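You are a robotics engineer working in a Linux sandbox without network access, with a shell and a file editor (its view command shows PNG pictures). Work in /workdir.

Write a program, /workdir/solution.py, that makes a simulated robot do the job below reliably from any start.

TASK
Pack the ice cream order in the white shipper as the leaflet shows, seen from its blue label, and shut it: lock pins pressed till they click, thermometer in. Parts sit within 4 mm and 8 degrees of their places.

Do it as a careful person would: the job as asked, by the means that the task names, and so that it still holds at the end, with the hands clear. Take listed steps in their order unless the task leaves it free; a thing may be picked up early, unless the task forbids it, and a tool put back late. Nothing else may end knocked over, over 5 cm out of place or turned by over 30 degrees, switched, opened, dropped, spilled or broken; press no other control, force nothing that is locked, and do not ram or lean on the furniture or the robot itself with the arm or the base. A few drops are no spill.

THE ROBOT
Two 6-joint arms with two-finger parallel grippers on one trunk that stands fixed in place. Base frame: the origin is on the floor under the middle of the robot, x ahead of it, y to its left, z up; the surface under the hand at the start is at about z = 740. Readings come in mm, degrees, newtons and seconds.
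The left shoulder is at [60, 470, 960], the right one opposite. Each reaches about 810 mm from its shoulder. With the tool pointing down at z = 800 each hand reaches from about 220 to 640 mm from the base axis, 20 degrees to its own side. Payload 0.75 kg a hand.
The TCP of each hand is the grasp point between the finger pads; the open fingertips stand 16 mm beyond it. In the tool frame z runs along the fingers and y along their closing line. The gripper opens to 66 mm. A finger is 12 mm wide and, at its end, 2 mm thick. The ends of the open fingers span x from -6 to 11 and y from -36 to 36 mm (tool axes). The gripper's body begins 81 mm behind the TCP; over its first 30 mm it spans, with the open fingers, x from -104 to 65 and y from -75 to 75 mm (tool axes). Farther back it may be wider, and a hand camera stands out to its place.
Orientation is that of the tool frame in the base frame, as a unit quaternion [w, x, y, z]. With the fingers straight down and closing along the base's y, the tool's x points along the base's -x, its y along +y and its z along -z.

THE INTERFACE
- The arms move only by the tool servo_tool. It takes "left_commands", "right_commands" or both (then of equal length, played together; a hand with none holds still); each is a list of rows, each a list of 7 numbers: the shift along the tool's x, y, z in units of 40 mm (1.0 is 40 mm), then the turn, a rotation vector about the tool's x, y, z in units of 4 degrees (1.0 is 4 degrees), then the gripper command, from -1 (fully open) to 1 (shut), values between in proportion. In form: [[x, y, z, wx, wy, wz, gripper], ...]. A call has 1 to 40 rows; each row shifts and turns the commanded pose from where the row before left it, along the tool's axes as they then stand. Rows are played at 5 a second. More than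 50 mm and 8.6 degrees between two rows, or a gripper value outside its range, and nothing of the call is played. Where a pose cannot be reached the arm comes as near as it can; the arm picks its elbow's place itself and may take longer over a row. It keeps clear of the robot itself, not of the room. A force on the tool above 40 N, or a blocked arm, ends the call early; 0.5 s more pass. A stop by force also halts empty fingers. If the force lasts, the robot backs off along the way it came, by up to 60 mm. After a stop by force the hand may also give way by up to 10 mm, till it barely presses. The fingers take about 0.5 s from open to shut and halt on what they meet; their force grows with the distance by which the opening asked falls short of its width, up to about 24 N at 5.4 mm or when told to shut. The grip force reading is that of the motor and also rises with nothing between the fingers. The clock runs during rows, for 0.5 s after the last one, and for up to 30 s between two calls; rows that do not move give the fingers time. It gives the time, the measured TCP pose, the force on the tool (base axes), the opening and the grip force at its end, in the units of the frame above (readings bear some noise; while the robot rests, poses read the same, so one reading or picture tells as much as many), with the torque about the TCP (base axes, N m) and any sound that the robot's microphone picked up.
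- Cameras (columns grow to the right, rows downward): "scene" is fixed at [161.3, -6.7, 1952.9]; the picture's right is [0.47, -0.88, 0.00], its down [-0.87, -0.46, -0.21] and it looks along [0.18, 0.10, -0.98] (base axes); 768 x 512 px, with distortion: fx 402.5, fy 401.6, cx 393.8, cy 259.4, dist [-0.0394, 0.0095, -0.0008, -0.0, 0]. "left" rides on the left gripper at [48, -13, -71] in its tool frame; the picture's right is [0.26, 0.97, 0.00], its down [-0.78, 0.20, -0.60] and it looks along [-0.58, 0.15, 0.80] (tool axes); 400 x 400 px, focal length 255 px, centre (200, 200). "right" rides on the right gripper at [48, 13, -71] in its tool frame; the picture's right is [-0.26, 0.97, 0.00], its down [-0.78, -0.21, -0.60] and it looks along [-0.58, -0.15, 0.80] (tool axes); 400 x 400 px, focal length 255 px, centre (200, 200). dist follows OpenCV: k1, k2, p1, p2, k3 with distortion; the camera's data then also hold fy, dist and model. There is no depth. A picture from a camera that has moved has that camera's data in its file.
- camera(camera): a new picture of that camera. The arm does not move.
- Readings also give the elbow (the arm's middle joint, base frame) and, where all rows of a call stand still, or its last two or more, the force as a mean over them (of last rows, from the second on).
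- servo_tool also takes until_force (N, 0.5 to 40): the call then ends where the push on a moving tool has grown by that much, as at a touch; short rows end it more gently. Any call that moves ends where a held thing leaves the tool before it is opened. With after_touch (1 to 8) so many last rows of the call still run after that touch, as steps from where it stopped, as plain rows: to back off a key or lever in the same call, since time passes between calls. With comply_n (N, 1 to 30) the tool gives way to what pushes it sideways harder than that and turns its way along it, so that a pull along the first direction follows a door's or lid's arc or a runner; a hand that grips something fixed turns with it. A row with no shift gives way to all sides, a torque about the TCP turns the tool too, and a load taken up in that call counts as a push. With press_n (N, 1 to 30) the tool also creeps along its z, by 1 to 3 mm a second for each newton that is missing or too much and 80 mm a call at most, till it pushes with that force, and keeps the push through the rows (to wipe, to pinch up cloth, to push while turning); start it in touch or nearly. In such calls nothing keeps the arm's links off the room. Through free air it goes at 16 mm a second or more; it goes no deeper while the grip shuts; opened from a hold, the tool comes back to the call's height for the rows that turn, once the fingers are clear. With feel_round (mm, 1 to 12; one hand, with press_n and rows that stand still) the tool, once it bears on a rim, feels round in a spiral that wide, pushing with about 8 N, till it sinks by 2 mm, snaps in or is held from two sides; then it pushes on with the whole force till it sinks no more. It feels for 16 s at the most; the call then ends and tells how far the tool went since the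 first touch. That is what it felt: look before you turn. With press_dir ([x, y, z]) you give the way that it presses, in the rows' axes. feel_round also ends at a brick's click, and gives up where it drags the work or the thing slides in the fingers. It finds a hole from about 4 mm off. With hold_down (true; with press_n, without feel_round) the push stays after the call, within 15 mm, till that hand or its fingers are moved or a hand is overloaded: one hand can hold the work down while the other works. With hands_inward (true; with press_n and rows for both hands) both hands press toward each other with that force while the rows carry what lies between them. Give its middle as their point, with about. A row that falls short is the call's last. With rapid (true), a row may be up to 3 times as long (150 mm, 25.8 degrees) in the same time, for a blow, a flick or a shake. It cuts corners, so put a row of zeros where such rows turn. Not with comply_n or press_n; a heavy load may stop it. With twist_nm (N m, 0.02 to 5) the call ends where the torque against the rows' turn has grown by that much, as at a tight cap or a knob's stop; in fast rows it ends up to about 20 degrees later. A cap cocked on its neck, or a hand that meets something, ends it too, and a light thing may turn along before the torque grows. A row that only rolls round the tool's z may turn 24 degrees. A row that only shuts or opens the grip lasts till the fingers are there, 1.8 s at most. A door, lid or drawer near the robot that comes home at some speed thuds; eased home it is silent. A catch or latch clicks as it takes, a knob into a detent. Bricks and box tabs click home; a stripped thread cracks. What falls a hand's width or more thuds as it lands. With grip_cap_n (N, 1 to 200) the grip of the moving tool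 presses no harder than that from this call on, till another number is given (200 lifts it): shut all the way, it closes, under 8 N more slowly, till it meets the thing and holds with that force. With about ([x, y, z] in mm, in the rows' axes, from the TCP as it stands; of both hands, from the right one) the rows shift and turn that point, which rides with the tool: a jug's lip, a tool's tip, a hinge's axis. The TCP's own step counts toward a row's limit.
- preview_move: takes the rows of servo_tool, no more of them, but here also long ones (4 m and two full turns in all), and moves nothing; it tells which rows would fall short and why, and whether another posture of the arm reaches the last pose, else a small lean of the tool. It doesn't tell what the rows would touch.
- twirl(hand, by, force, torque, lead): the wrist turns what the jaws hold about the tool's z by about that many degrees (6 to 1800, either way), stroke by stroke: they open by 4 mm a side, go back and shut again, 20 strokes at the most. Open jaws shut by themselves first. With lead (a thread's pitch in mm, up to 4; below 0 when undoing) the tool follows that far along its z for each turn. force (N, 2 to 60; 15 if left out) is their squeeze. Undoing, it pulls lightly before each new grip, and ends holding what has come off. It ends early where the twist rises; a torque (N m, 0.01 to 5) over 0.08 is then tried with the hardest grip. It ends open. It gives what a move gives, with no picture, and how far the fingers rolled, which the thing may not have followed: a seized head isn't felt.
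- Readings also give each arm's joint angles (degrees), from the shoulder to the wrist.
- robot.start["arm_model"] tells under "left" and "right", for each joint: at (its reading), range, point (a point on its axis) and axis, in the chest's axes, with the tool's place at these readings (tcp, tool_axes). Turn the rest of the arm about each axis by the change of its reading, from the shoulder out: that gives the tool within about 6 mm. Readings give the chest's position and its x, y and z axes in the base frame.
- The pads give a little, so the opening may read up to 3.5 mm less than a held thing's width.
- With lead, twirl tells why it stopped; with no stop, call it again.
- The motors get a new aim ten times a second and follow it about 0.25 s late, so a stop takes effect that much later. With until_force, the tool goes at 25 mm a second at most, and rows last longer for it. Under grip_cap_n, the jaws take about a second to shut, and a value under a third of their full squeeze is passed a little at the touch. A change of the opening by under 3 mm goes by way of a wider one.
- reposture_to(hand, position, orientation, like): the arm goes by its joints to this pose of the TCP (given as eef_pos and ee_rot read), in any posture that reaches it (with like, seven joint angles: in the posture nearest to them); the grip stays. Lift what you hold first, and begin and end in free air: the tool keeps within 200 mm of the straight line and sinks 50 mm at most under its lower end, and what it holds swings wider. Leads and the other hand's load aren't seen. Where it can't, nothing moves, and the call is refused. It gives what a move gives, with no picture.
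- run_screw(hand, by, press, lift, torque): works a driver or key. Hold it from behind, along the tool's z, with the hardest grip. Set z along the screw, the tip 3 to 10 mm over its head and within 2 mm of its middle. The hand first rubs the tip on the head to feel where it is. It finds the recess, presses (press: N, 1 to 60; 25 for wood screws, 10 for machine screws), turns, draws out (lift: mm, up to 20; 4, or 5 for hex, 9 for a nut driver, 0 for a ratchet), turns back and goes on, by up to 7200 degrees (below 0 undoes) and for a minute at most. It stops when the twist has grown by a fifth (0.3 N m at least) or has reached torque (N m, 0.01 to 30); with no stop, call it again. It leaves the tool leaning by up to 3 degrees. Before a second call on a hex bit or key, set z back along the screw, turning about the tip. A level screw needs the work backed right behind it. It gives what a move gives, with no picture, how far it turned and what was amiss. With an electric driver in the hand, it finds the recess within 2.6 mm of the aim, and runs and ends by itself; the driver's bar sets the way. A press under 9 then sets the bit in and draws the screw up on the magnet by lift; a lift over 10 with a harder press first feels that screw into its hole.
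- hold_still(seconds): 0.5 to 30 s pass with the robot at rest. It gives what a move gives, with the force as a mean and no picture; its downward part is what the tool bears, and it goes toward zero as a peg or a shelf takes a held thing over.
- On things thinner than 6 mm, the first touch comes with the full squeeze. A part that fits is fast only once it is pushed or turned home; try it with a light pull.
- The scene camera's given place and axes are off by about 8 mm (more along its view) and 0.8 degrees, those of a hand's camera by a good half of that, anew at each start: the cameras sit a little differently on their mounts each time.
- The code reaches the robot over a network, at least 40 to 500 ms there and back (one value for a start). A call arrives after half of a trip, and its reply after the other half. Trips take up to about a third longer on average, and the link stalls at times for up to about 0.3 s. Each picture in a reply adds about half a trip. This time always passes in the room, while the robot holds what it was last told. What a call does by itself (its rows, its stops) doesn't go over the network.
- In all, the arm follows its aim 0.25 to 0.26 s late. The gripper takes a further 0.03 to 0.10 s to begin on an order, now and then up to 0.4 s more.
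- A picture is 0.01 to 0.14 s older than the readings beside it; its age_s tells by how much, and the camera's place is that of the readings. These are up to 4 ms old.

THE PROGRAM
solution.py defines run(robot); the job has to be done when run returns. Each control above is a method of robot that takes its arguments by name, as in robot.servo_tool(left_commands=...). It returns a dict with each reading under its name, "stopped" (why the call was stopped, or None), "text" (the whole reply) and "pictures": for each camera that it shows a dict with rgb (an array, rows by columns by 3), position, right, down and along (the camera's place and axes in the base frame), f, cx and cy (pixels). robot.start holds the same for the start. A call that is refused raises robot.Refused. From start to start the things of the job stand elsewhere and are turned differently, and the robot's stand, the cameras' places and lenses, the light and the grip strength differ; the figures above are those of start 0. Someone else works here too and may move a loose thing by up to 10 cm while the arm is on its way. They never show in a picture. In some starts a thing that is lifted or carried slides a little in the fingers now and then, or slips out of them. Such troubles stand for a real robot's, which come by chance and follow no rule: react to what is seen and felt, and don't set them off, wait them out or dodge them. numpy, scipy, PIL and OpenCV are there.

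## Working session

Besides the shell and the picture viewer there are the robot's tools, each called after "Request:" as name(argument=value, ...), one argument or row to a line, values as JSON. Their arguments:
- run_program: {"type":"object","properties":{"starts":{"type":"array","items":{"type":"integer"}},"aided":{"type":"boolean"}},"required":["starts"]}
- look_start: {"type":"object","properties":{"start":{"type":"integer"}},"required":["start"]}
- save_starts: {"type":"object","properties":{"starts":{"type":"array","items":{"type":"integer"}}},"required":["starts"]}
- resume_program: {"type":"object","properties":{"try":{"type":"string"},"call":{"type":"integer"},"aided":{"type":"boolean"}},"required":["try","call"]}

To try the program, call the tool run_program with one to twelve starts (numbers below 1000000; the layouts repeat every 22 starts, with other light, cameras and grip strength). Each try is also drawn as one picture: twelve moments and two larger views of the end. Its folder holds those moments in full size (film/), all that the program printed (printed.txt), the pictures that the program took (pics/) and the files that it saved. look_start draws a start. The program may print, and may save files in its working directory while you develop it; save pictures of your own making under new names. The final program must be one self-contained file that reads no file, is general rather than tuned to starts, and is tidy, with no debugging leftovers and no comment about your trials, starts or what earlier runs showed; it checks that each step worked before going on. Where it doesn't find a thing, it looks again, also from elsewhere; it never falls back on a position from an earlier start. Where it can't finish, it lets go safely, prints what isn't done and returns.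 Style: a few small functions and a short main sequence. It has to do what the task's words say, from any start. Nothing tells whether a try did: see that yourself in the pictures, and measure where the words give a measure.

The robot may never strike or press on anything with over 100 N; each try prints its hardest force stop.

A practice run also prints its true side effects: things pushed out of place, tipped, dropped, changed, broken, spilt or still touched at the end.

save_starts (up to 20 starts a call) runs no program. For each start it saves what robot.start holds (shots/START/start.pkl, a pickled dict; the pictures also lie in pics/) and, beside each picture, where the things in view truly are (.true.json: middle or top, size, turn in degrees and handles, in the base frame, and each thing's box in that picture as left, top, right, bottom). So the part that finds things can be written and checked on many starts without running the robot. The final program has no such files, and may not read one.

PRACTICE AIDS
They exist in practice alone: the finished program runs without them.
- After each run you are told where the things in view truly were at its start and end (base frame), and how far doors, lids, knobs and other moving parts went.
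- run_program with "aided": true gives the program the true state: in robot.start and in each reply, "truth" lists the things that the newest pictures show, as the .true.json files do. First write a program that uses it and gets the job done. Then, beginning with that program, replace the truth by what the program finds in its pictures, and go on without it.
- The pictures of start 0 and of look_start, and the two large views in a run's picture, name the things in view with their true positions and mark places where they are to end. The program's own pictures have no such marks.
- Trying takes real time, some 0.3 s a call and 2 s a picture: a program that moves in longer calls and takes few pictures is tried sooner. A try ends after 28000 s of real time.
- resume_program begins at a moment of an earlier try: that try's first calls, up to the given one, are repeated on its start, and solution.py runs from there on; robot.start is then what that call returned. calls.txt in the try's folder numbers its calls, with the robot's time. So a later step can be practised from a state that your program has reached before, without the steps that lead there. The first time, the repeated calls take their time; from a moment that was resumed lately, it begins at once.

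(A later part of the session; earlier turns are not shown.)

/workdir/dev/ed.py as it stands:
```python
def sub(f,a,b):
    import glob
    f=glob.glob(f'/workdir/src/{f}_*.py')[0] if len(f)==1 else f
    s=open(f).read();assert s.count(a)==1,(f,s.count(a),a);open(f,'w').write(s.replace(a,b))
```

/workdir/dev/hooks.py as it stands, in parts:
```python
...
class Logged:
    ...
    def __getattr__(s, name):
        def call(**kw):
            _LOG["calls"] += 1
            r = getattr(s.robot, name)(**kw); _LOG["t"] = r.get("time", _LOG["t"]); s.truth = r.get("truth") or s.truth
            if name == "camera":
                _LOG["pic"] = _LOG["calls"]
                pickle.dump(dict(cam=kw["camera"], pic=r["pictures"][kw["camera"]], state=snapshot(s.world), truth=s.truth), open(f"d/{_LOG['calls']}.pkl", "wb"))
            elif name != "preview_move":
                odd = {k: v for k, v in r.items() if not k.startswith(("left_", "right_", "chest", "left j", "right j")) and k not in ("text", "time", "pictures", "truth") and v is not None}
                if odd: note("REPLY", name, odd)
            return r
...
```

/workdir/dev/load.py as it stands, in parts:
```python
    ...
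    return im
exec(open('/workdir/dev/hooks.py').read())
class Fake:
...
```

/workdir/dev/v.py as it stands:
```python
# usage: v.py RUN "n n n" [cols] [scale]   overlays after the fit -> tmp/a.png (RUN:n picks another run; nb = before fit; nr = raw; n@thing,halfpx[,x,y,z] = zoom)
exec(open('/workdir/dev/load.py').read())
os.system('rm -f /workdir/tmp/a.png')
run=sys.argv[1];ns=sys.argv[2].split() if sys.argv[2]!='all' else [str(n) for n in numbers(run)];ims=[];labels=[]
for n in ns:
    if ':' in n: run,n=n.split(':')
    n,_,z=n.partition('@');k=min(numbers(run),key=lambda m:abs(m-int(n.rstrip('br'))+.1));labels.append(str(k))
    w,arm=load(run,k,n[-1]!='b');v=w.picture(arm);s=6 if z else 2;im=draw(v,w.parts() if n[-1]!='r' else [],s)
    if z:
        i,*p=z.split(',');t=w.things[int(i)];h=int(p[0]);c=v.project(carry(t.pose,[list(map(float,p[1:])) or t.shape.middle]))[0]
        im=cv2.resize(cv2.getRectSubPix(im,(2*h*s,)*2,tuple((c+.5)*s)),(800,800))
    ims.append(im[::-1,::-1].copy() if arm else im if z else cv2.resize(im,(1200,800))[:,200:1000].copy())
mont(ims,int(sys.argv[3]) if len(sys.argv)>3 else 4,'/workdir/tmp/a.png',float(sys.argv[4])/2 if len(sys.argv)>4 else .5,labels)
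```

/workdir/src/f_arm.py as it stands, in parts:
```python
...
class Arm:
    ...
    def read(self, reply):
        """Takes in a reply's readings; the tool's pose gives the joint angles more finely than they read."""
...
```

```bash
cd /workdir; for r in runs/017*; do echo == $r; grep -E "MISHAP|TROUBLE|END|VERDICT|REPLY" $r/notes.txt | sed 's/  */ /g; s/\[ /[/g' | cut -c1-110 | awk '/VERDICT/{n++; last=$0; next} {print} END{print n" seated, last: "last}'; done
```

```text
== runs/017_start0
[342 657s] MISHAP the chocolate cup has moved
[647 1269s] REPLY servo_tool {'stopped': 'stopped in row 10 (right hand): the held thing left the tool; the co
[647 1269s] MISHAP the right arm stopped early: stopped in row 10 (right hand): the held thing left the tool; 
[648 1278s] MISHAP the ice brick is not in the hand
[694 1362s] REPLY servo_tool {'stopped': 'stopped in row 13 (left hand): the force on the tool passed its limi
[694 1362s] MISHAP the left arm stopped early: stopped in row 13 (left hand): the force on the tool passed its
[695 1374s] REPLY servo_tool {'stops so far': '1, the hardest at 40 N'}
[696 1376s] REPLY servo_tool {'stops so far': '1, the hardest at 40 N'}
[698 1378s] REPLY servo_tool {'stops so far': '1, the hardest at 40 N'}
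[700 1380s] REPLY servo_tool {'stops so far': '1, the hardest at 40 N'}
[701 1382s] REPLY servo_tool {'stops so far': '1, the hardest at 40 N'}
[702 1383s] REPLY servo_tool {'stops so far': '1, the hardest at 40 N'}
[703 1385s] REPLY servo_tool {'stops so far': '1, the hardest at 40 N'}
[704 1386s] REPLY servo_tool {'stops so far': '1, the hardest at 40 N'}
[705 1388s] REPLY servo_tool {'stops so far': '1, the hardest at 40 N'}
[706 1390s] REPLY servo_tool {'stops so far': '1, the hardest at 40 N'}
[707 1392s] REPLY servo_tool {'stops so far': '1, the hardest at 40 N'}
[708 1393s] REPLY servo_tool {'stops so far': '1, the hardest at 40 N'}
[711 1396s] REPLY servo_tool {'stops so far': '1, the hardest at 40 N'}
[713 1398s] REPLY servo_tool {'stops so far': '1, the hardest at 40 N'}
[715 1401s] REPLY servo_tool {'stops so far': '1, the hardest at 40 N'}
[716 1402s] REPLY servo_tool {'stops so far': '1, the hardest at 40 N'}
[717 1403s] REPLY servo_tool {'stops so far': '1, the hardest at 40 N'}
[718 1404s] REPLY servo_tool {'stops so far': '1, the hardest at 40 N'}
[719 1407s] REPLY servo_tool {'stops so far': '1, the hardest at 40 N'}
[720 1414s] REPLY servo_tool {'stops so far': '1, the hardest at 40 N'}
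[721 1420s] REPLY servo_tool {'stops so far': '1, the hardest at 40 N'}
[724 1422s] REPLY servo_tool {'stops so far': '1, the hardest at 40 N'}
[727 1425s] REPLY servo_tool {'stops so far': '1, the hardest at 40 N'}
[727 1425s] MISHAP something is in the left hand's way
[728 1434s] REPLY servo_tool {'stops so far': '1, the hardest at 40 N'}
[730 1436s] REPLY servo_tool {'stops so far': '1, the hardest at 40 N'}
[732 1438s] REPLY servo_tool {'stops so far': '1, the hardest at 40 N'}
[733 1439s] REPLY servo_tool {'stops so far': '1, the hardest at 40 N'}
[734 1441s] REPLY servo_tool {'stops so far': '1, the hardest at 40 N'}
[735 1443s] REPLY servo_tool {'stops so far': '1, the hardest at 40 N'}
[736 1449s] REPLY servo_tool {'stops so far': '1, the hardest at 40 N'}
[737 1451s] REPLY servo_tool {'stops so far': '1, the hardest at 40 N'}
[738 1452s] REPLY servo_tool {'stops so far': '1, the hardest at 40 N'}
[739 1455s] REPLY servo_tool {'stops so far': '1, the hardest at 40 N'}
[740 1457s] REPLY servo_tool {'stops so far': '1, the hardest at 40 N'}
[741 1458s] REPLY servo_tool {'stops so far': '1, the hardest at 40 N'}
[744 1461s] REPLY servo_tool {'stops so far': '1, the hardest at 40 N'}
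[746 1463s] REPLY servo_tool {'stops so far': '1, the hardest at 40 N'}
[748 1466s] REPLY servo_tool {'stops so far': '1, the hardest at 40 N'}
[749 1467s] REPLY servo_tool {'stops so far': '1, the hardest at 40 N'}
[750 1468s] REPLY servo_tool {'stops so far': '1, the hardest at 40 N'}
[751 1469s] REPLY servo_tool {'stops so far': '1, the hardest at 40 N'}
[752 1471s] REPLY servo_tool {'stops so far': '1, the hardest at 40 N'}
[753 1477s] REPLY servo_tool {'stops so far': '1, the hardest at 40 N'}
[756 1480s] REPLY servo_tool {'stops so far': '1, the hardest at 40 N'}
[759 1482s] REPLY servo_tool {'stops so far': '1, the hardest at 40 N'}
[760 1484s] REPLY servo_tool {'stops so far': '1, the hardest at 40 N'}
[761 1485s] REPLY servo_tool {'stops so far': '1, the hardest at 40 N'}
[762 1486s] REPLY servo_tool {'stops so far': '1, the hardest at 40 N'}
[763 1488s] REPLY servo_tool {'stops so far': '1, the hardest at 40 N'}
[764 1490s] REPLY servo_tool {'stops so far': '1, the hardest at 40 N'}
[765 1492s] REPLY servo_tool {'stops so far': '1, the hardest at 40 N'}
[766 1494s] REPLY servo_tool {'stops so far': '1, the hardest at 40 N'}
[767 1496s] REPLY servo_tool {'stops so far': '1, the hardest at 40 N'}
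[768 1498s] REPLY servo_tool {'stops so far': '1, the hardest at 40 N'}
[769 1500s] REPLY servo_tool {'stops so far': '1, the hardest at 40 N'}
[770 1502s] REPLY servo_tool {'stops so far': '1, the hardest at 40 N'}
[773 1504s] REPLY servo_tool {'stops so far': '1, the hardest at 40 N'}
[774 1506s] REPLY servo_tool {'stops so far': '1, the hardest at 40 N'}
[775 1508s] REPLY servo_tool {'stops so far': '1, the hardest at 40 N'}
[776 1509s] REPLY servo_tool {'stops so far': '1, the hardest at 40 N'}
[777 1511s] REPLY servo_tool {'stops so far': '1, the hardest at 40 N'}
[778 1513s] REPLY servo_tool {'stops so far': '1, the hardest at 40 N'}
[779 1514s] REPLY servo_tool {'stops so far': '1, the hardest at 40 N'}
[782 1520s] REPLY servo_tool {'stops so far': '1, the hardest at 40 N'}
[784 1522s] REPLY servo_tool {'stops so far': '1, the hardest at 40 N'}
[786 1524s] REPLY servo_tool {'stops so far': '1, the hardest at 40 N'}
[787 1526s] REPLY servo_tool {'stops so far': '1, the hardest at 40 N'}
[788 1527s] REPLY servo_tool {'stops so far': '1, the hardest at 40 N'}
[789 1529s] REPLY servo_tool {'stops so far': '1, the hardest at 40 N'}
[790 1530s] REPLY servo_tool {'stops so far': '1, the hardest at 40 N'}
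[791 1532s] REPLY servo_tool {'stops so far': '1, the hardest at 40 N'}
[792 1538s] REPLY servo_tool {'stops so far': '1, the hardest at 40 N'}
[794 1540s] REPLY servo_tool {'stops so far': '1, the hardest at 40 N'}
[796 1542s] REPLY servo_tool {'stops so far': '1, the hardest at 40 N'}
[797 1544s] REPLY servo_tool {'stops so far': '1, the hardest at 40 N'}
[798 1545s] REPLY servo_tool {'stops so far': '1, the hardest at 40 N'}
[799 1546s] REPLY servo_tool {'stops so far': '1, the hardest at 40 N'}
[800 1549s] REPLY servo_tool {'stops so far': '1, the hardest at 40 N'}
[801 1551s] REPLY servo_tool {'stops so far': '1, the hardest at 40 N'}
[802 1552s] REPLY servo_tool {'stops so far': '1, the hardest at 40 N'}
[805 1558s] REPLY servo_tool {'stops so far': '1, the hardest at 40 N'}
[806 1562s] REPLY servo_tool {'stops so far': '1, the hardest at 40 N'}
[808 1564s] REPLY servo_tool {'stops so far': '1, the hardest at 40 N'}
[810 1567s] REPLY servo_tool {'stops so far': '1, the hardest at 40 N'}
[811 1568s] REPLY servo_tool {'stops so far': '1, the hardest at 40 N'}
[812 1570s] REPLY servo_tool {'stops so far': '1, the hardest at 40 N'}
[813 1571s] REPLY servo_tool {'stops so far': '1, the hardest at 40 N'}
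[814 1572s] REPLY servo_tool {'stops so far': '1, the hardest at 40 N'}
[815 1574s] REPLY servo_tool {'stops so far': '1, the hardest at 40 N'}
[816 1576s] REPLY servo_tool {'stops so far': '1, the hardest at 40 N'}
[817 1579s] REPLY servo_tool {'stopped': 'stopped in row 14 (left hand): the held thing left the tool; the com
[817 1579s] MISHAP the left arm stopped early: stopped in row 14 (left hand): the held thing left the tool; th
[818 1591s] REPLY servo_tool {'stops so far': '1, the hardest at 40 N'}
[819 1592s] REPLY servo_tool {'stops so far': '1, the hardest at 40 N'}
[819 1592s] MISHAP the ice brick is not in the hand
[820 1593s] REPLY servo_tool {'stops so far': '1, the hardest at 40 N'}
[821 1595s] REPLY servo_tool {'stops so far': '1, the hardest at 40 N'}
[822 1597s] REPLY servo_tool {'stops so far': '1, the hardest at 40 N'}
[823 1599s] REPLY servo_tool {'stops so far': '1, the hardest at 40 N'}
[824 1602s] REPLY servo_tool {'stops so far': '1, the hardest at 40 N'}
[826 1606s] REPLY servo_tool {'stops so far': '1, the hardest at 40 N'}
[828 1612s] REPLY servo_tool {'stops so far': '1, the hardest at 40 N'}
[830 1615s] REPLY servo_tool {'stops so far': '1, the hardest at 40 N'}
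[832 1618s] REPLY servo_tool {'stops so far': '1, the hardest at 40 N'}
[834 1622s] REPLY servo_tool {'stops so far': '1, the hardest at 40 N'}
[836 1626s] REPLY servo_tool {'stops so far': '1, the hardest at 40 N'}
[838 1632s] REPLY servo_tool {'stops so far': '1, the hardest at 40 N'}
[840 1636s] REPLY servo_tool {'stops so far': '1, the hardest at 40 N'}
[842 1640s] REPLY servo_tool {'stops so far': '1, the hardest at 40 N'}
[844 1644s] REPLY servo_tool {'stops so far': '1, the hardest at 40 N'}
[846 1648s] REPLY servo_tool {'stops so far': '1, the hardest at 40 N'}
[848 1654s] REPLY servo_tool {'stops so far': '1, the hardest at 40 N'}
[850 1658s] REPLY servo_tool {'stops so far': '1, the hardest at 40 N'}
[852 1662s] REPLY servo_tool {'stops so far': '1, the hardest at 40 N'}
[854 1670s] REPLY servo_tool {'stops so far': '1, the hardest at 40 N'}
[855 1676s] REPLY servo_tool {'stops so far': '1, the hardest at 40 N'}
[857 1692s] REPLY servo_tool {'stops so far': '1, the hardest at 40 N'}
[859 1695s] REPLY servo_tool {'stops so far': '1, the hardest at 40 N'}
[861 1698s] REPLY servo_tool {'stops so far': '1, the hardest at 40 N'}
[863 1702s] REPLY servo_tool {'stops so far': '1, the hardest at 40 N'}
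[865 1706s] REPLY servo_tool {'stops so far': '1, the hardest at 40 N'}
[867 1710s] REPLY servo_tool {'stops so far': '1, the hardest at 40 N'}
[868 1715s] REPLY servo_tool {'stops so far': '1, the hardest at 40 N'}
[870 1718s] REPLY servo_tool {'stops so far': '1, the hardest at 40 N'}
[872 1723s] REPLY servo_tool {'stops so far': '1, the hardest at 40 N'}
[874 1727s] REPLY servo_tool {'stops so far': '1, the hardest at 40 N'}
[876 1730s] REPLY servo_tool {'stops so far': '1, the hardest at 40 N'}
[878 1736s] REPLY servo_tool {'stops so far': '1, the hardest at 40 N'}
[880 1741s] REPLY servo_tool {'stops so far': '1, the hardest at 40 N'}
[882 1744s] REPLY servo_tool {'stops so far': '1, the hardest at 40 N'}
[884 1752s] REPLY servo_tool {'stops so far': '1, the hardest at 40 N'}
[885 1758s] REPLY servo_tool {'stops so far': '1, the hardest at 40 N'}
[887 1775s] REPLY servo_tool {'stops so far': '1, the hardest at 40 N'}
[889 1778s] REPLY servo_tool {'stops so far': '1, the hardest at 40 N'}
[890 1778s] MISHAP the ice brick is not to be found
[891 1786s] REPLY servo_tool {'stops so far': '1, the hardest at 40 N'}
[893 1789s] REPLY servo_tool {'stops so far': '1, the hardest at 40 N'}
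[895 1794s] REPLY servo_tool {'stops so far': '1, the hardest at 40 N'}
[897 1798s] REPLY servo_tool {'stops so far': '1, the hardest at 40 N'}
[899 1802s] REPLY servo_tool {'stops so far': '1, the hardest at 40 N'}
[901 1806s] REPLY servo_tool {'stops so far': '1, the hardest at 40 N'}
[903 1810s] REPLY servo_tool {'stops so far': '1, the hardest at 40 N'}
[905 1816s] REPLY servo_tool {'stops so far': '1, the hardest at 40 N'}
[907 1820s] REPLY servo_tool {'stops so far': '1, the hardest at 40 N'}
[909 1824s] REPLY servo_tool {'stops so far': '1, the hardest at 40 N'}
[911 1828s] REPLY servo_tool {'stops so far': '1, the hardest at 40 N'}
[913 1831s] REPLY servo_tool {'stops so far': '1, the hardest at 40 N'}
[915 1839s] REPLY servo_tool {'stops so far': '1, the hardest at 40 N'}
[917 1844s] REPLY servo_tool {'stops so far': '1, the hardest at 40 N'}
[919 1847s] REPLY servo_tool {'stops so far': '1, the hardest at 40 N'}
[921 1855s] REPLY servo_tool {'stops so far': '1, the hardest at 40 N'}
[922 1860s] REPLY servo_tool {'stops so far': '1, the hardest at 40 N'}
[924 1875s] REPLY servo_tool {'stops so far': '1, the hardest at 40 N'}
[926 1878s] REPLY servo_tool {'stops so far': '1, the hardest at 40 N'}
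[928 1883s] REPLY servo_tool {'stops so far': '1, the hardest at 40 N'}
[930 1888s] REPLY servo_tool {'stops so far': '1, the hardest at 40 N'}
[932 1893s] REPLY servo_tool {'stops so far': '1, the hardest at 40 N'}
[934 1897s] REPLY servo_tool {'stops so far': '1, the hardest at 40 N'}
[936 1901s] REPLY servo_tool {'stops so far': '1, the hardest at 40 N'}
[938 1905s] REPLY servo_tool {'stops so far': '1, the hardest at 40 N'}
[940 1909s] REPLY servo_tool {'stops so far': '1, the hardest at 40 N'}
[942 1914s] REPLY servo_tool {'stops so far': '1, the hardest at 40 N'}
[944 1919s] REPLY servo_tool {'stops so far': '1, the hardest at 40 N'}
[946 1922s] REPLY servo_tool {'stops so far': '1, the hardest at 40 N'}
[948 1930s] REPLY servo_tool {'stops so far': '1, the hardest at 40 N'}
[949 1935s] REPLY servo_tool {'stops so far': '1, the hardest at 40 N'}
[951 1949s] REPLY servo_tool {'stops so far': '1, the hardest at 40 N'}
[953 1952s] REPLY servo_tool {'stops so far': '1, the hardest at 40 N'}
[954 1952s] MISHAP the ice brick is not to be found
[955 1959s] REPLY servo_tool {'stops so far': '1, the hardest at 40 N'}
[957 1962s] REPLY servo_tool {'stops so far': '1, the hardest at 40 N'}
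[959 1967s] REPLY servo_tool {'stops so far': '1, the hardest at 40 N'}
[961 1971s] REPLY servo_tool {'stops so far': '1, the hardest at 40 N'}
[963 1974s] REPLY servo_tool {'stops so far': '1, the hardest at 40 N'}
[965 1978s] REPLY servo_tool {'stops so far': '1, the hardest at 40 N'}
[967 1982s] REPLY servo_tool {'stops so far': '1, the hardest at 40 N'}
[969 1987s] REPLY servo_tool {'stops so far': '1, the hardest at 40 N'}
[971 1992s] REPLY servo_tool {'stops so far': '1, the hardest at 40 N'}
[973 1996s] REPLY servo_tool {'stops so far': '1, the hardest at 40 N'}
[975 2000s] REPLY servo_tool {'stops so far': '1, the hardest at 40 N'}
[977 2003s] REPLY servo_tool {'stops so far': '1, the hardest at 40 N'}
[979 2010s] REPLY servo_tool {'stops so far': '1, the hardest at 40 N'}
[981 2014s] REPLY servo_tool {'stops so far': '1, the hardest at 40 N'}
[983 2018s] REPLY servo_tool {'stops so far': '1, the hardest at 40 N'}
[985 2026s] REPLY servo_tool {'stops so far': '1, the hardest at 40 N'}
[986 2032s] REPLY servo_tool {'stops so far': '1, the hardest at 40 N'}
[988 2046s] REPLY servo_tool {'stops so far': '1, the hardest at 40 N'}
[990 2050s] REPLY servo_tool {'stops so far': '1, the hardest at 40 N'}
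[991 2056s] REPLY servo_tool {'stops so far': '1, the hardest at 40 N'}
[993 2056s] MISHAP the ice brick has moved
[994 2060s] REPLY servo_tool {'stops so far': '1, the hardest at 40 N'}
[996 2064s] REPLY servo_tool {'stops so far': '1, the hardest at 40 N'}
[998 2069s] REPLY servo_tool {'stops so far': '1, the hardest at 40 N'}
[1000 2071s] REPLY servo_tool {'stops so far': '1, the hardest at 40 N'}
[1002 2075s] REPLY servo_tool {'stops so far': '1, the hardest at 40 N'}
[1004 2078s] REPLY servo_tool {'stops so far': '1, the hardest at 40 N'}
[1006 2083s] REPLY servo_tool {'stops so far': '1, the hardest at 40 N'}
[1008 2087s] REPLY servo_tool {'stops so far': '1, the hardest at 40 N'}
[1010 2091s] REPLY servo_tool {'stops so far': '1, the hardest at 40 N'}
[1012 2095s] REPLY servo_tool {'stops so far': '1, the hardest at 40 N'}
< truncated lines 210-399 >
..._tool {'stops so far': 2}
[709 1534s] REPLY servo_tool {'stops so far': 2}
[710 1536s] REPLY servo_tool {'stops so far': 2}
[711 1538s] REPLY servo_tool {'stops so far': 2}
[712 1540s] REPLY servo_tool {'stops so far': 2}
[713 1542s] REPLY servo_tool {'stops so far': 2}
[714 1544s] REPLY servo_tool {'stops so far': 2}
[715 1546s] REPLY servo_tool {'stops so far': 2}
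[719 1550s] REPLY servo_tool {'stops so far': 2}
[720 1552s] REPLY servo_tool {'stops so far': 2}
[721 1554s] REPLY servo_tool {'stops so far': 2}
[722 1555s] REPLY servo_tool {'stops so far': 2}
[723 1558s] REPLY servo_tool {'stops so far': 2}
[724 1560s] REPLY servo_tool {'stops so far': 2}
[725 1561s] REPLY servo_tool {'stops so far': 2}
[728 1568s] REPLY servo_tool {'stops so far': 2}
[729 1572s] REPLY servo_tool {'stops so far': 2}
[731 1575s] REPLY servo_tool {'stops so far': 2}
[733 1578s] REPLY servo_tool {'stops so far': 2}
[733 1578s] MISHAP something is in the left hand's way
[734 1580s] REPLY servo_tool {'stops so far': 2}
[735 1583s] REPLY servo_tool {'stops so far': 2}
[736 1585s] REPLY servo_tool {'stops so far': 2}
[737 1586s] REPLY servo_tool {'stops so far': 2}
[738 1589s] REPLY servo_tool {'stops so far': 2}
[740 1591s] REPLY servo_tool {'stops so far': 2}
[742 1594s] REPLY servo_tool {'stops so far': 2}
[743 1596s] REPLY servo_tool {'stops so far': 2}
[744 1598s] REPLY servo_tool {'stops so far': 2}
[745 1599s] REPLY servo_tool {'stops so far': 2}
[746 1600s] REPLY servo_tool {'stops so far': 2}
[747 1602s] REPLY servo_tool {'stops so far': 2}
[748 1604s] REPLY servo_tool {'stops so far': 2}
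[749 1610s] REPLY servo_tool {'stops so far': 2}
[750 1615s] REPLY servo_tool {'stops so far': 2}
[753 1618s] REPLY servo_tool {'stops so far': 2}
[756 1622s] REPLY servo_tool {'stops so far': 2}
[757 1623s] REPLY servo_tool {'stops so far': 2}
[758 1625s] REPLY servo_tool {'stops so far': 2}
[759 1627s] REPLY servo_tool {'stops so far': 2}
[760 1629s] REPLY servo_tool {'stops so far': 2}
[761 1631s] REPLY servo_tool {'stops so far': 2}
[762 1632s] REPLY servo_tool {'stops so far': 2}
[763 1634s] REPLY servo_tool {'stops so far': 2}
[764 1636s] REPLY servo_tool {'stops so far': 2}
[765 1638s] REPLY servo_tool {'stops so far': 2}
[766 1640s] REPLY servo_tool {'stops so far': 2}
[769 1644s] REPLY servo_tool {'stops so far': 2}
[770 1646s] REPLY servo_tool {'stops so far': 2}
[771 1648s] REPLY servo_tool {'stops so far': 2}
[772 1650s] REPLY servo_tool {'stops so far': 2}
[773 1652s] REPLY servo_tool {'stops so far': 2}
[774 1654s] REPLY servo_tool {'stops so far': 2}
[775 1656s] REPLY servo_tool {'stops so far': 2}
[776 1657s] REPLY servo_tool {'stops so far': 2}
[779 1666s] REPLY servo_tool {'stops so far': 2}
[781 1668s] REPLY servo_tool {'stops so far': 2}
[783 1671s] REPLY servo_tool {'stops so far': 2}
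[784 1673s] REPLY servo_tool {'stops so far': 2}
[785 1674s] REPLY servo_tool {'stops so far': 2}
[786 1676s] REPLY servo_tool {'stops so far': 2}
[787 1677s] REPLY servo_tool {'stops so far': 2}
[788 1679s] REPLY servo_tool {'stops so far': 2}
[789 1686s] REPLY servo_tool {'stops so far': 2}
[791 1688s] REPLY servo_tool {'stops so far': 2}
[793 1690s] REPLY servo_tool {'stops so far': 2}
[794 1692s] REPLY servo_tool {'stops so far': 2}
[795 1694s] REPLY servo_tool {'stops so far': 2}
[796 1695s] REPLY servo_tool {'stops so far': 2}
[797 1698s] REPLY servo_tool {'stops so far': 2}
[798 1700s] REPLY servo_tool {'stops so far': 2}
[799 1701s] REPLY servo_tool {'stops so far': 2}
[802 1708s] REPLY servo_tool {'stops so far': 2}
[803 1712s] REPLY servo_tool {'stops so far': 2}
[805 1714s] REPLY servo_tool {'stops so far': 2}
[807 1717s] REPLY servo_tool {'stops so far': 2}
[808 1719s] REPLY servo_tool {'stops so far': 2}
[809 1720s] REPLY servo_tool {'stops so far': 2}
[810 1722s] REPLY servo_tool {'stops so far': 2}
[811 1724s] REPLY servo_tool {'stops so far': 2}
[812 1730s] REPLY servo_tool {'stops so far': 2}
[813 1735s] REPLY servo_tool {'stops so far': 2}
[816 1738s] REPLY servo_tool {'stops so far': 2}
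[819 1741s] REPLY servo_tool {'stops so far': 2}
[820 1743s] REPLY servo_tool {'stops so far': 2}
[821 1745s] REPLY servo_tool {'stops so far': 2}
[822 1746s] REPLY servo_tool {'stops so far': 2}
[823 1748s] REPLY servo_tool {'stops so far': 2}
[824 1750s] REPLY servo_tool {'stops so far': 2}
[825 1752s] REPLY servo_tool {'stops so far': 2}
[826 1754s] REPLY servo_tool {'stops so far': 2}
[827 1761s] REPLY servo_tool {'stops so far': 2}
[828 1763s] REPLY servo_tool {'stops so far': 2}
[829 1770s] REPLY servo_tool {'stops so far': 2}
[830 1772s] REPLY servo_tool {'stops so far': 2}
[831 1774s] REPLY servo_tool {'stops so far': 2}
[832 1776s] REPLY servo_tool {'stops so far': 2}
[833 1778s] REPLY servo_tool {'stops so far': 2}
[834 1786s] REPLY servo_tool {'stops so far': 2}
[835 1788s] REPLY servo_tool {'stops so far': 2}
[836 1790s] REPLY servo_tool {'stops so far': 2}
[837 1797s] REPLY servo_tool {'stops so far': 2}
[838 1798s] REPLY servo_tool {'stops so far': 2}
[841 1802s] REPLY servo_tool {'stops so far': 2}
[842 1809s] REPLY servo_tool {'stops so far': 2}
[843 1811s] REPLY servo_tool {'stops so far': 2}
[844 1813s] REPLY servo_tool {'stops so far': 2}
[845 1820s] REPLY servo_tool {'stops so far': 2}
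[846 1821s] REPLY servo_tool {'stops so far': 2}
[847 1823s] REPLY servo_tool {'stops so far': 2}
[848 1826s] REPLY servo_tool {'stops so far': 2}
[849 1828s] REPLY servo_tool {'stops so far': 2}
[850 1829s] REPLY servo_tool {'stops so far': 2}
[853 1835s] REPLY servo_tool {'stops so far': 2}
[855 1838s] REPLY servo_tool {'stops so far': 2}
[857 1841s] REPLY servo_tool {'stops so far': 2}
[858 1843s] REPLY servo_tool {'stops so far': 2}
[859 1844s] REPLY servo_tool {'stops so far': 2}
[860 1846s] REPLY servo_tool {'stops so far': 2}
[861 1847s] REPLY servo_tool {'stops so far': 2}
[862 1850s] REPLY servo_tool {'stops so far': 2}
[863 1855s] REPLY servo_tool {'stops so far': 2}
[864 1860s] REPLY servo_tool {'stops so far': 2}
[866 1863s] REPLY servo_tool {'stops so far': 2}
[868 1865s] REPLY servo_tool {'stops so far': 2}
[869 1867s] REPLY servo_tool {'stops so far': 2}
[870 1868s] REPLY servo_tool {'stops so far': 2}
[871 1870s] REPLY servo_tool {'stops so far': 2}
[872 1877s] REPLY servo_tool {'stops so far': 2}
[873 1879s] REPLY servo_tool {'stops so far': 2}
[874 1880s] REPLY servo_tool {'stops so far': 2}
[875 1883s] REPLY servo_tool {'stops so far': 2}
[876 1885s] REPLY servo_tool {'stops so far': 2}
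[877 1886s] REPLY servo_tool {'stops so far': 2}
[880 1892s] REPLY servo_tool {'stops so far': 2}
[881 1898s] REPLY servo_tool {'stops so far': 2}
[883 1901s] REPLY servo_tool {'stops so far': 2}
[885 1904s] REPLY servo_tool {'stops so far': 2}
[886 1905s] REPLY servo_tool {'stops so far': 2}
[887 1907s] REPLY servo_tool {'stops so far': 2}
[888 1908s] REPLY servo_tool {'stops so far': 2}
[889 1910s] REPLY servo_tool {'stops so far': 2}
[890 1911s] REPLY servo_tool {'stops so far': 2}
[891 1914s] REPLY servo_tool {'stops so far': 2}
[892 1921s] REPLY servo_tool {'stops so far': 2}
[893 1927s] REPLY servo_tool {'stops so far': 2}
[896 1930s] REPLY servo_tool {'stops so far': 2}
[899 1933s] REPLY servo_tool {'stops so far': 2}
[900 1935s] REPLY servo_tool {'stops so far': 2}
[901 1937s] REPLY servo_tool {'stops so far': 2}
[902 1938s] REPLY servo_tool {'stops so far': 2}
[903 1940s] REPLY servo_tool {'stops so far': 2}
[904 1942s] REPLY servo_tool {'stops so far': 2}
[905 1944s] REPLY servo_tool {'stops so far': 2}
[906 1946s] REPLY servo_tool {'stops so far': 2}
[907 1948s] REPLY servo_tool {'stops so far': 2}
[908 1950s] REPLY servo_tool {'stops so far': 2}
[909 1952s] REPLY servo_tool {'stops so far': 2}
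[910 1954s] REPLY servo_tool {'stops so far': 2}
[911 1956s] REPLY servo_tool {'stops so far': 2}
[914 1960s] REPLY servo_tool {'stops so far': 2}
[915 1962s] REPLY servo_tool {'stops so far': 2}
[916 1963s] REPLY servo_tool {'stops so far': 2}
[917 1964s] REPLY servo_tool {'stops so far': 2}
[918 1967s] REPLY servo_tool {'stops so far': 2}
[919 1969s] REPLY servo_tool {'stops so far': 2}
[920 1971s] REPLY servo_tool {'stops so far': 2}
[923 1976s] REPLY servo_tool {'stops so far': 2}
[925 1978s] REPLY servo_tool {'stops so far': 2}
[927 1981s] REPLY servo_tool {'stops so far': 2}
[928 1983s] REPLY servo_tool {'stops so far': 2}
[929 1984s] REPLY servo_tool {'stops so far': 2}
[930 1986s] REPLY servo_tool {'stops so far': 2}
[931 1988s] REPLY servo_tool {'stops so far': 2}
[932 1994s] REPLY servo_tool {'stops so far': 2}
[933 1996s] REPLY servo_tool {'stops so far': 2}
[936 1999s] REPLY servo_tool {'stops so far': 2}
[939 2002s] REPLY servo_tool {'stops so far': 2}
[940 2004s] REPLY servo_tool {'stops so far': 2}
[941 2005s] REPLY servo_tool {'stops so far': 2}
[942 2007s] REPLY servo_tool {'stops so far': 2}
[943 2009s] REPLY servo_tool {'stops so far': 2}
[944 2011s] REPLY servo_tool {'stops so far': 2}
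[945 2013s] REPLY servo_tool {'stops so far': 2}
[946 2014s] REPLY servo_tool {'stops so far': 2}
[947 2017s] REPLY servo_tool {'stops so far': 2}
[948 2019s] REPLY servo_tool {'stops so far': 2}
[949 2020s] REPLY servo_tool {'stops so far': 2}
[952 2026s] REPLY servo_tool {'stops so far': 2}
[953 2033s] REPLY servo_tool {'stops so far': 2}
[955 2036s] REPLY servo_tool {'stops so far': 2}
[957 2038s] REPLY servo_tool {'stops so far': 2}
[958 2040s] REPLY servo_tool {'stops so far': 2}
[959 2042s] REPLY servo_tool {'stops so far': 2}
[960 2043s] REPLY servo_tool {'stops so far': 2}
[961 2044s] REPLY servo_tool {'stops so far': 2}
[962 2047s] REPLY servo_tool {'stops so far': 2}
[963 2055s] REPLY servo_tool {'stops so far': 2}
[964 2060s] REPLY servo_tool {'stops so far': 2}
[967 2063s] REPLY servo_tool {'stops so far': 2}
[970 2066s] REPLY servo_tool {'stops so far': 2}
[971 2067s] REPLY servo_tool {'stops so far': 2}
[972 2069s] REPLY servo_tool {'stops so far': 2}
[973 2076s] REPLY servo_tool {'stops so far': 2}
[974 2079s] REPLY servo_tool {'stops so far': 2}
[975 2086s] REPLY servo_tool {'stops so far': 2}
[976 2087s] REPLY servo_tool {'stops so far': 2}
[977 2089s] REPLY servo_tool {'stops so far': 2}
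[978 2091s] REPLY servo_tool {'stops so far': 2}
[979 2093s] REPLY servo_tool {'heard': 'snap', 'stops so far': 2}
[980 2095s] REPLY servo_tool {'stops so far': 2}
[981 2096s] REPLY servo_tool {'stops so far': 2}
[982 2099s] REPLY servo_tool {'stops so far': 2}
[983 2101s] REPLY servo_tool {'stops so far': 2}
[984 2102s] REPLY servo_tool {'stops so far': 2}
[987 2109s] REPLY servo_tool {'stops so far': 2}
[989 2111s] REPLY servo_tool {'stops so far': 2}
[991 2114s] REPLY servo_tool {'stops so far': 2}
[992 2116s] REPLY servo_tool {'stops so far': 2}
[993 2117s] REPLY servo_tool {'stops so far': 2}
[994 2119s] REPLY servo_tool {'stops so far': 2}
[995 2120s] REPLY servo_tool {'stops so far': 2}
[996 2122s] REPLY servo_tool {'stops so far': 2}
[997 2124s] REPLY servo_tool {'stops so far': 2}
[998 2129s] REPLY servo_tool {'stops so far': 2}
[999 2132s] REPLY servo_tool {'stops so far': 2}
[1002 2136s] REPLY servo_tool {'stops so far': 2}
[1005 2138s] REPLY servo_tool {'stops so far': 2}
[1006 2140s] REPLY servo_tool {'stops so far': 2}
[1007 2142s] REPLY servo_tool {'stops so far': 2}
[1008 2143s] REPLY servo_tool {'stops so far': 2}
[1009 2146s] REPLY servo_tool {'stops so far': 2}
[1010 2152s] REPLY servo_tool {'stops so far': 2}
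[1011 2154s] REPLY servo_tool {'stops so far': 2}
[1012 2162s] REPLY servo_tool {'stops so far': 2}
[1013 2164s] REPLY servo_tool {'stops so far': 2}
[1014 2171s] REPLY servo_tool {'stops so far': 2}
[1015 2173s] REPLY servo_tool {'stops so far': 2}
[1016 2180s] REPLY servo_tool {'stops so far': 2}
[1017 2182s] REPLY servo_tool {'stops so far': 2}
[1021 2186s] REPLY servo_tool {'stops so far': 2}
[1024 2189s] REPLY servo_tool {'stops so far': 2}
[1025 2191s] REPLY servo_tool {'stops so far': 2}
[1026 2192s] REPLY servo_tool {'stops so far': 2}
[1027 2194s] REPLY servo_tool {'stops so far': 2}
[1028 2196s] REPLY servo_tool {'stops so far': 2}
[1029 2198s] REPLY servo_tool {'stops so far': 2}
[1030 2200s] REPLY servo_tool {'stops so far': 2}
[1031 2202s] REPLY servo_tool {'stops so far': 2}
[1032 2204s] REPLY servo_tool {'stops so far': 2}
[1033 2211s] REPLY servo_tool {'stops so far': 2}
[1034 2213s] REPLY servo_tool {'stops so far': 2}
[1035 2220s] REPLY servo_tool {'stops so far': 2}
[1036 2222s] REPLY servo_tool {'stops so far': 2}
[1037 2229s] REPLY servo_tool {'stops so far': 2}
[1038 2230s] REPLY servo_tool {'stops so far': 2}
[1039 2237s] REPLY servo_tool {'stops so far': 2}
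[1040 2240s] REPLY servo_tool {'stops so far': 2}
[1044 2244s] REPLY servo_tool {'stops so far': 2}
[1047 2247s] REPLY servo_tool {'stops so far': 2}
[1048 2249s] REPLY servo_tool {'stops so far': 2}
[1049 2251s] REPLY servo_tool {'stops so far': 2}
[1050 2253s] REPLY servo_tool {'stops so far': 2}
[1051 2255s] REPLY servo_tool {'stops so far': 2}
[1052 2257s] REPLY servo_tool {'stops so far': 2}
[1053 2264s] REPLY servo_tool {'stops so far': 2}
[1054 2266s] REPLY servo_tool {'stops so far': 2}
[1055 2273s] REPLY servo_tool {'stops so far': 2}
[1056 2275s] REPLY servo_tool {'stops so far': 2}
[1057 2282s] REPLY servo_tool {'stops so far': 2}
[1058 2284s] REPLY servo_tool {'stops so far': 2}
[1059 2291s] REPLY servo_tool {'stops so far': 2}
[1060 2294s] REPLY servo_tool {'stops so far': 2}
[1063 2297s] REPLY servo_tool {'stops so far': 2}
[1067 2301s] REPLY servo_tool {'stops so far': 2}
[1068 2302s] REPLY servo_tool {'stops so far': 2}
[1069 2304s] REPLY servo_tool {'stops so far': 2}
[1070 2306s] REPLY servo_tool {'stops so far': 2}
[1071 2308s] REPLY servo_tool {'stops so far': 2}
[1072 2315s] REPLY servo_tool {'stops so far': 2}
[1073 2317s] REPLY servo_tool {'stops so far': 2}
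[1074 2324s] REPLY servo_tool {'stops so far': 2}
[1075 2326s] REPLY servo_tool {'stops so far': 2}
[1076 2334s] REPLY servo_tool {'stops so far': 2}
[1077 2335s] REPLY servo_tool {'stops so far': 2}
[1078 2337s] REPLY servo_tool {'stops so far': 2}
[1079 2339s] REPLY servo_tool {'stops so far': 2}
[1080 2341s] REPLY servo_tool {'stops so far': 2}
[1081 2343s] REPLY servo_tool {'stops so far': 2}
[1084 2343s] MISHAP the lock pin has moved
[1085 2348s] REPLY servo_tool {'stops so far': 2}
[1087 2352s] REPLY servo_tool {'stops so far': 2}
[1089 2357s] REPLY servo_tool {'stops so far': 2}
[1090 2357s] MISHAP the lock pin cannot be grasped as it lies
[1090 2357s] MISHAP the lock pin cannot be grasped as it lies
[1090 2357s] MISHAP the lock pin cannot be grasped as it lies
[1090 2357s] MISHAP the lock pin cannot be grasped as it lies
[1090 2357s] MISHAP the lock pin cannot be grasped as it lies
[1090 2357s] TROUBLE one step went wrong too often
[1091 2364s] REPLY servo_tool {'stops so far': 2}
[1092 2370s] REPLY servo_tool {'stops so far': 2}
[1092 2370s] END real 1863 cpu 162
15 seated, last: [986 2102s] VERDICT lock pin
```

```bash
cd /workdir && sed -i "/REPLY servo_tool {'stops so far'/d" runs/017*/notes.txt && python - <<'EOF'
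exec(open('dev/ed.py').read())
sub('dev/hooks.py','"pictures", "truth")','"pictures", "truth", "stops so far", "stopped")')
EOF
cat > dev/c.sh <<'EOF'
#!/bin/bash
# c.sh RUN from to [drop]  : notes between two call numbers
awk -v a=$2 -v b=$3 '{n=substr($1,2)+0} n>=a&&n<=b' /workdir/runs/$1/notes.txt | grep -Ev "${4:-CHECK|misfit|REPLY.*stopped}" | sed -E 's/  */ /g; s/\[ /[/g; s/(\.[0-9])[0-9]/\1/g; s/^\[([0-9]+) [0-9]+s\]/\1/' | cut -c1-170 | head -${5:-45}
EOF
chmod +x dev/c.sh
for r in 4 5 12 16; do echo == $r; grep MISHAP runs/017_start$r/notes.txt | cut -c1-60 | uniq | sed 's/MISHAP//' | paste -sd' '; done; dev/c.sh 017_start0 338 347;  dev/c.sh 017_start0 636 694 "CHECK|misfit|REPLY|look"
```

```text
== 4
[299 647s]  the chocolate cup has moved [588 1313s]  the pistachio cup does not go in [604 1346s]  the pistachio cup has moved [965 2084s]  the left arm stopped early: stopped in ro [967 2094s]  the left arm stopped early: stopped in ro [991 2147s]  the lock pin has moved [997 2163s]  the lock pin cannot be grasped as it lies
== 5
[215 528s]  something is in the left hand's way [365 834s]  the strawberry cup has moved [398 899s]  something is in the left hand's way [643 1391s]  the right arm stopped early: stopped in r [644 1398s]  the right arm stopped early: stopped in r [649 1415s]  something is in the right hand's way [733 1578s]  something is in the left hand's way [1084 2343s]  the lock pin has moved [1090 2357s]  the lock pin cannot be grasped as it lie
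== 12
[64 179s]  the shipper has moved [492 995s]  something is in the left hand's way [739 1474s]  the left arm stopped early: stopped in ro [764 1512s]  the lock pin has moved [780 1545s]  the lock pin is not in the hand [791 1572s]  the left arm stopped early: out of reach [792 1575s]  the left arm stopped early: out of reach [793 1577s]  the left arm stopped early: out of reach
== 16
[185 396s]  the shipper has moved [230 482s]  the shipper has moved [293 609s]  the strawberry cup cannot be grasped as it
338 look R sh0:86 li1:98 lodi4:97 shdi6:91 shdi5:93 stcu12:84 chcu14:80 stcu11:76 th19:69
339 look L sh0:84 shdi5:63 chcu14:84 lodi4:97 shdi6:11!38 stcu11:91
339 VERDICT chocolate cup [0.0 -0.2 0. ] tilt 0
339 plan chocolate cup right 5.7 [431.7 -7.7 740. 0. 0. 0. ]
341 look R brtr3:62 chcu13:44!48 picu16:73 icbr10:76
342 look R brtr3:41!56 chcu13:49!42 picu16:80 icbr10:76
342 MISHAP the chocolate cup has moved
344 look R brtr3:80 icbr10:66 picu16:54!65 icbr9:26!27
346 look R brtr3:60 picu16:79 picu15:90
346 candidate chocolate cup 0.4 [293.5 -310.1 740. 0. 0. 17.7]
638 VERDICT ice brick [-0.0 1.1 0. ] tilt 0
638 plan ice brick right 6.5 [356.7 -142.7 748. 0. 0. 120. ]
643 at grasp [-1.1 0.3 -1.6 -0.1 -0.2 0.1] [36.1 50.0 54.3 -6.3 67.4 38.2]
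645 gripped 17.7
647 MISHAP the right arm stopped early: stopped in row 10 (right hand): the held thing left the tool; the commanded pose is now the measured one
648 MISHAP the ice brick is not in the hand
656 candidate ice brick 0.4 [539.7 -130.0 748. 0. 0. 7.2 ]
658 plan ice brick right 6.5 [356.7 -142.7 748. 0. 0. 120. ]
666 at grasp [-0.5 0.3 -1.1 -0.0 0.0 0.1 ] [37.0 50.2 53.8 -7.7 69.6 40.0]
668 gripped 17.7
674 over [-0.6 -0.5 -0.9 -0.2 0.1 0.1] in hand [-4.4 0.1 2.7 2.0 0.5 0.0] [43. 27. 97. 13. 57. -85.]
675 lower [0.6 -0.6 0.9 -0.1 -0.0 0.1]
681 plan ice brick left 2.0 direct
690 at grasp [0.2 0.5 0.2 -0.0 0.1 0.0] [65.2 57.8 44.5 -4.4 47.0 7.8]
692 gripped 17.7
694 MISHAP the left arm stopped early: stopped in row 13 (left hand): the force on the tool passed its limit at 40 N (the readings are from after the stop); the commanded
```

```bash
cd /workdir && python dev/v.py 017_start0 "342@13,50 650 689 697 709 821" 3 1.1 >/dev/null; dev/c.sh 017_start0 695 730 "CHECK|misfit|REPLY" 22; dev/c.sh 017_start0 800 822 "CHECK|misfit|REPLY|look" 12; sed -n '693,695p' runs/017_start0/calls.txt | cut -c1-200
```

```text
697 look L li1:93 icbr8:89
699 look L li1:88 icbr8:89
703 over [1.2 8.0 2.8 1.8 -0.3 0.5] in hand [2.4 0.2 -1.9 0.3 -8.1 0.3] [-26. 11. 127. -33. 35. 91.]
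704 lower [2.5 6.5 -0.0 1.1 -0.4 0.1]
709 look R brtr3:87
710 look L icbr8:94 li1:95
710 plan ice brick left 0.2 direct
712 look L icbr8:90 li1:97
714 look L icbr8:93 li1:100
716 at grasp [0.8 -0.7 0.7 0.2 0.4 -0.4] [-36.6 15.7 118.2 -0.3 44.6 54.4]
718 gripped 17.7
722 look R sh0:84 dira2:90 li1:94 lodi4:89 icbr7:90 shdi5:93 shdi6:87 picu16:75 chcu13:68 picu15:74 stcu12:75 chcu14:77 th19:83 icbr8:73
723 look L sh0:95 dira2:90 lodi4:93 shdi6:100 shdi5:100 icbr7:82 icbr10:91 stcu11:80 chcu14:90 brtr3:59 chcu13:93 icbr9:70 picu15:93 picu16:93 stcu12:100 icbr8:90
725 look R sh0:84 dira2:85 li1:91 lodi4:88 icbr7:86 shdi5:89 shdi6:86 picu16:83 chcu13:69 picu15:69 stcu12:67 chcu14:70 th19:89 icbr8:77
726 look L sh0:96 dira2:92 lodi4:91 shdi6:98 shdi5:100 icbr7:91 chcu14:91 chcu13:88 brtr3:50!92 icbr10:97 stcu11:76 icbr9:68 picu15:93 picu16:88 stcu12:100 icbr8:90
727 MISHAP something is in the left hand's way
729 look L li1:89 dira2:77 sh0:60 th19:84 icbr8:97
804 plan ice brick left 1.7 direct
813 at grasp [-0.8 1.1 -0.5 -0.4 -0.1 0.3] [64.8 56.7 45.9 -3.4 48.0 6.4]
815 gripped 17.7
817 MISHAP the left arm stopped early: stopped in row 14 (left hand): the held thing left the tool; the commanded pose is now the measured one
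819 MISHAP the ice brick is not in the hand
693 1358.4 s servo_tool
694 1361.6 s servo_tool
695 1373.8 s servo_tool
```

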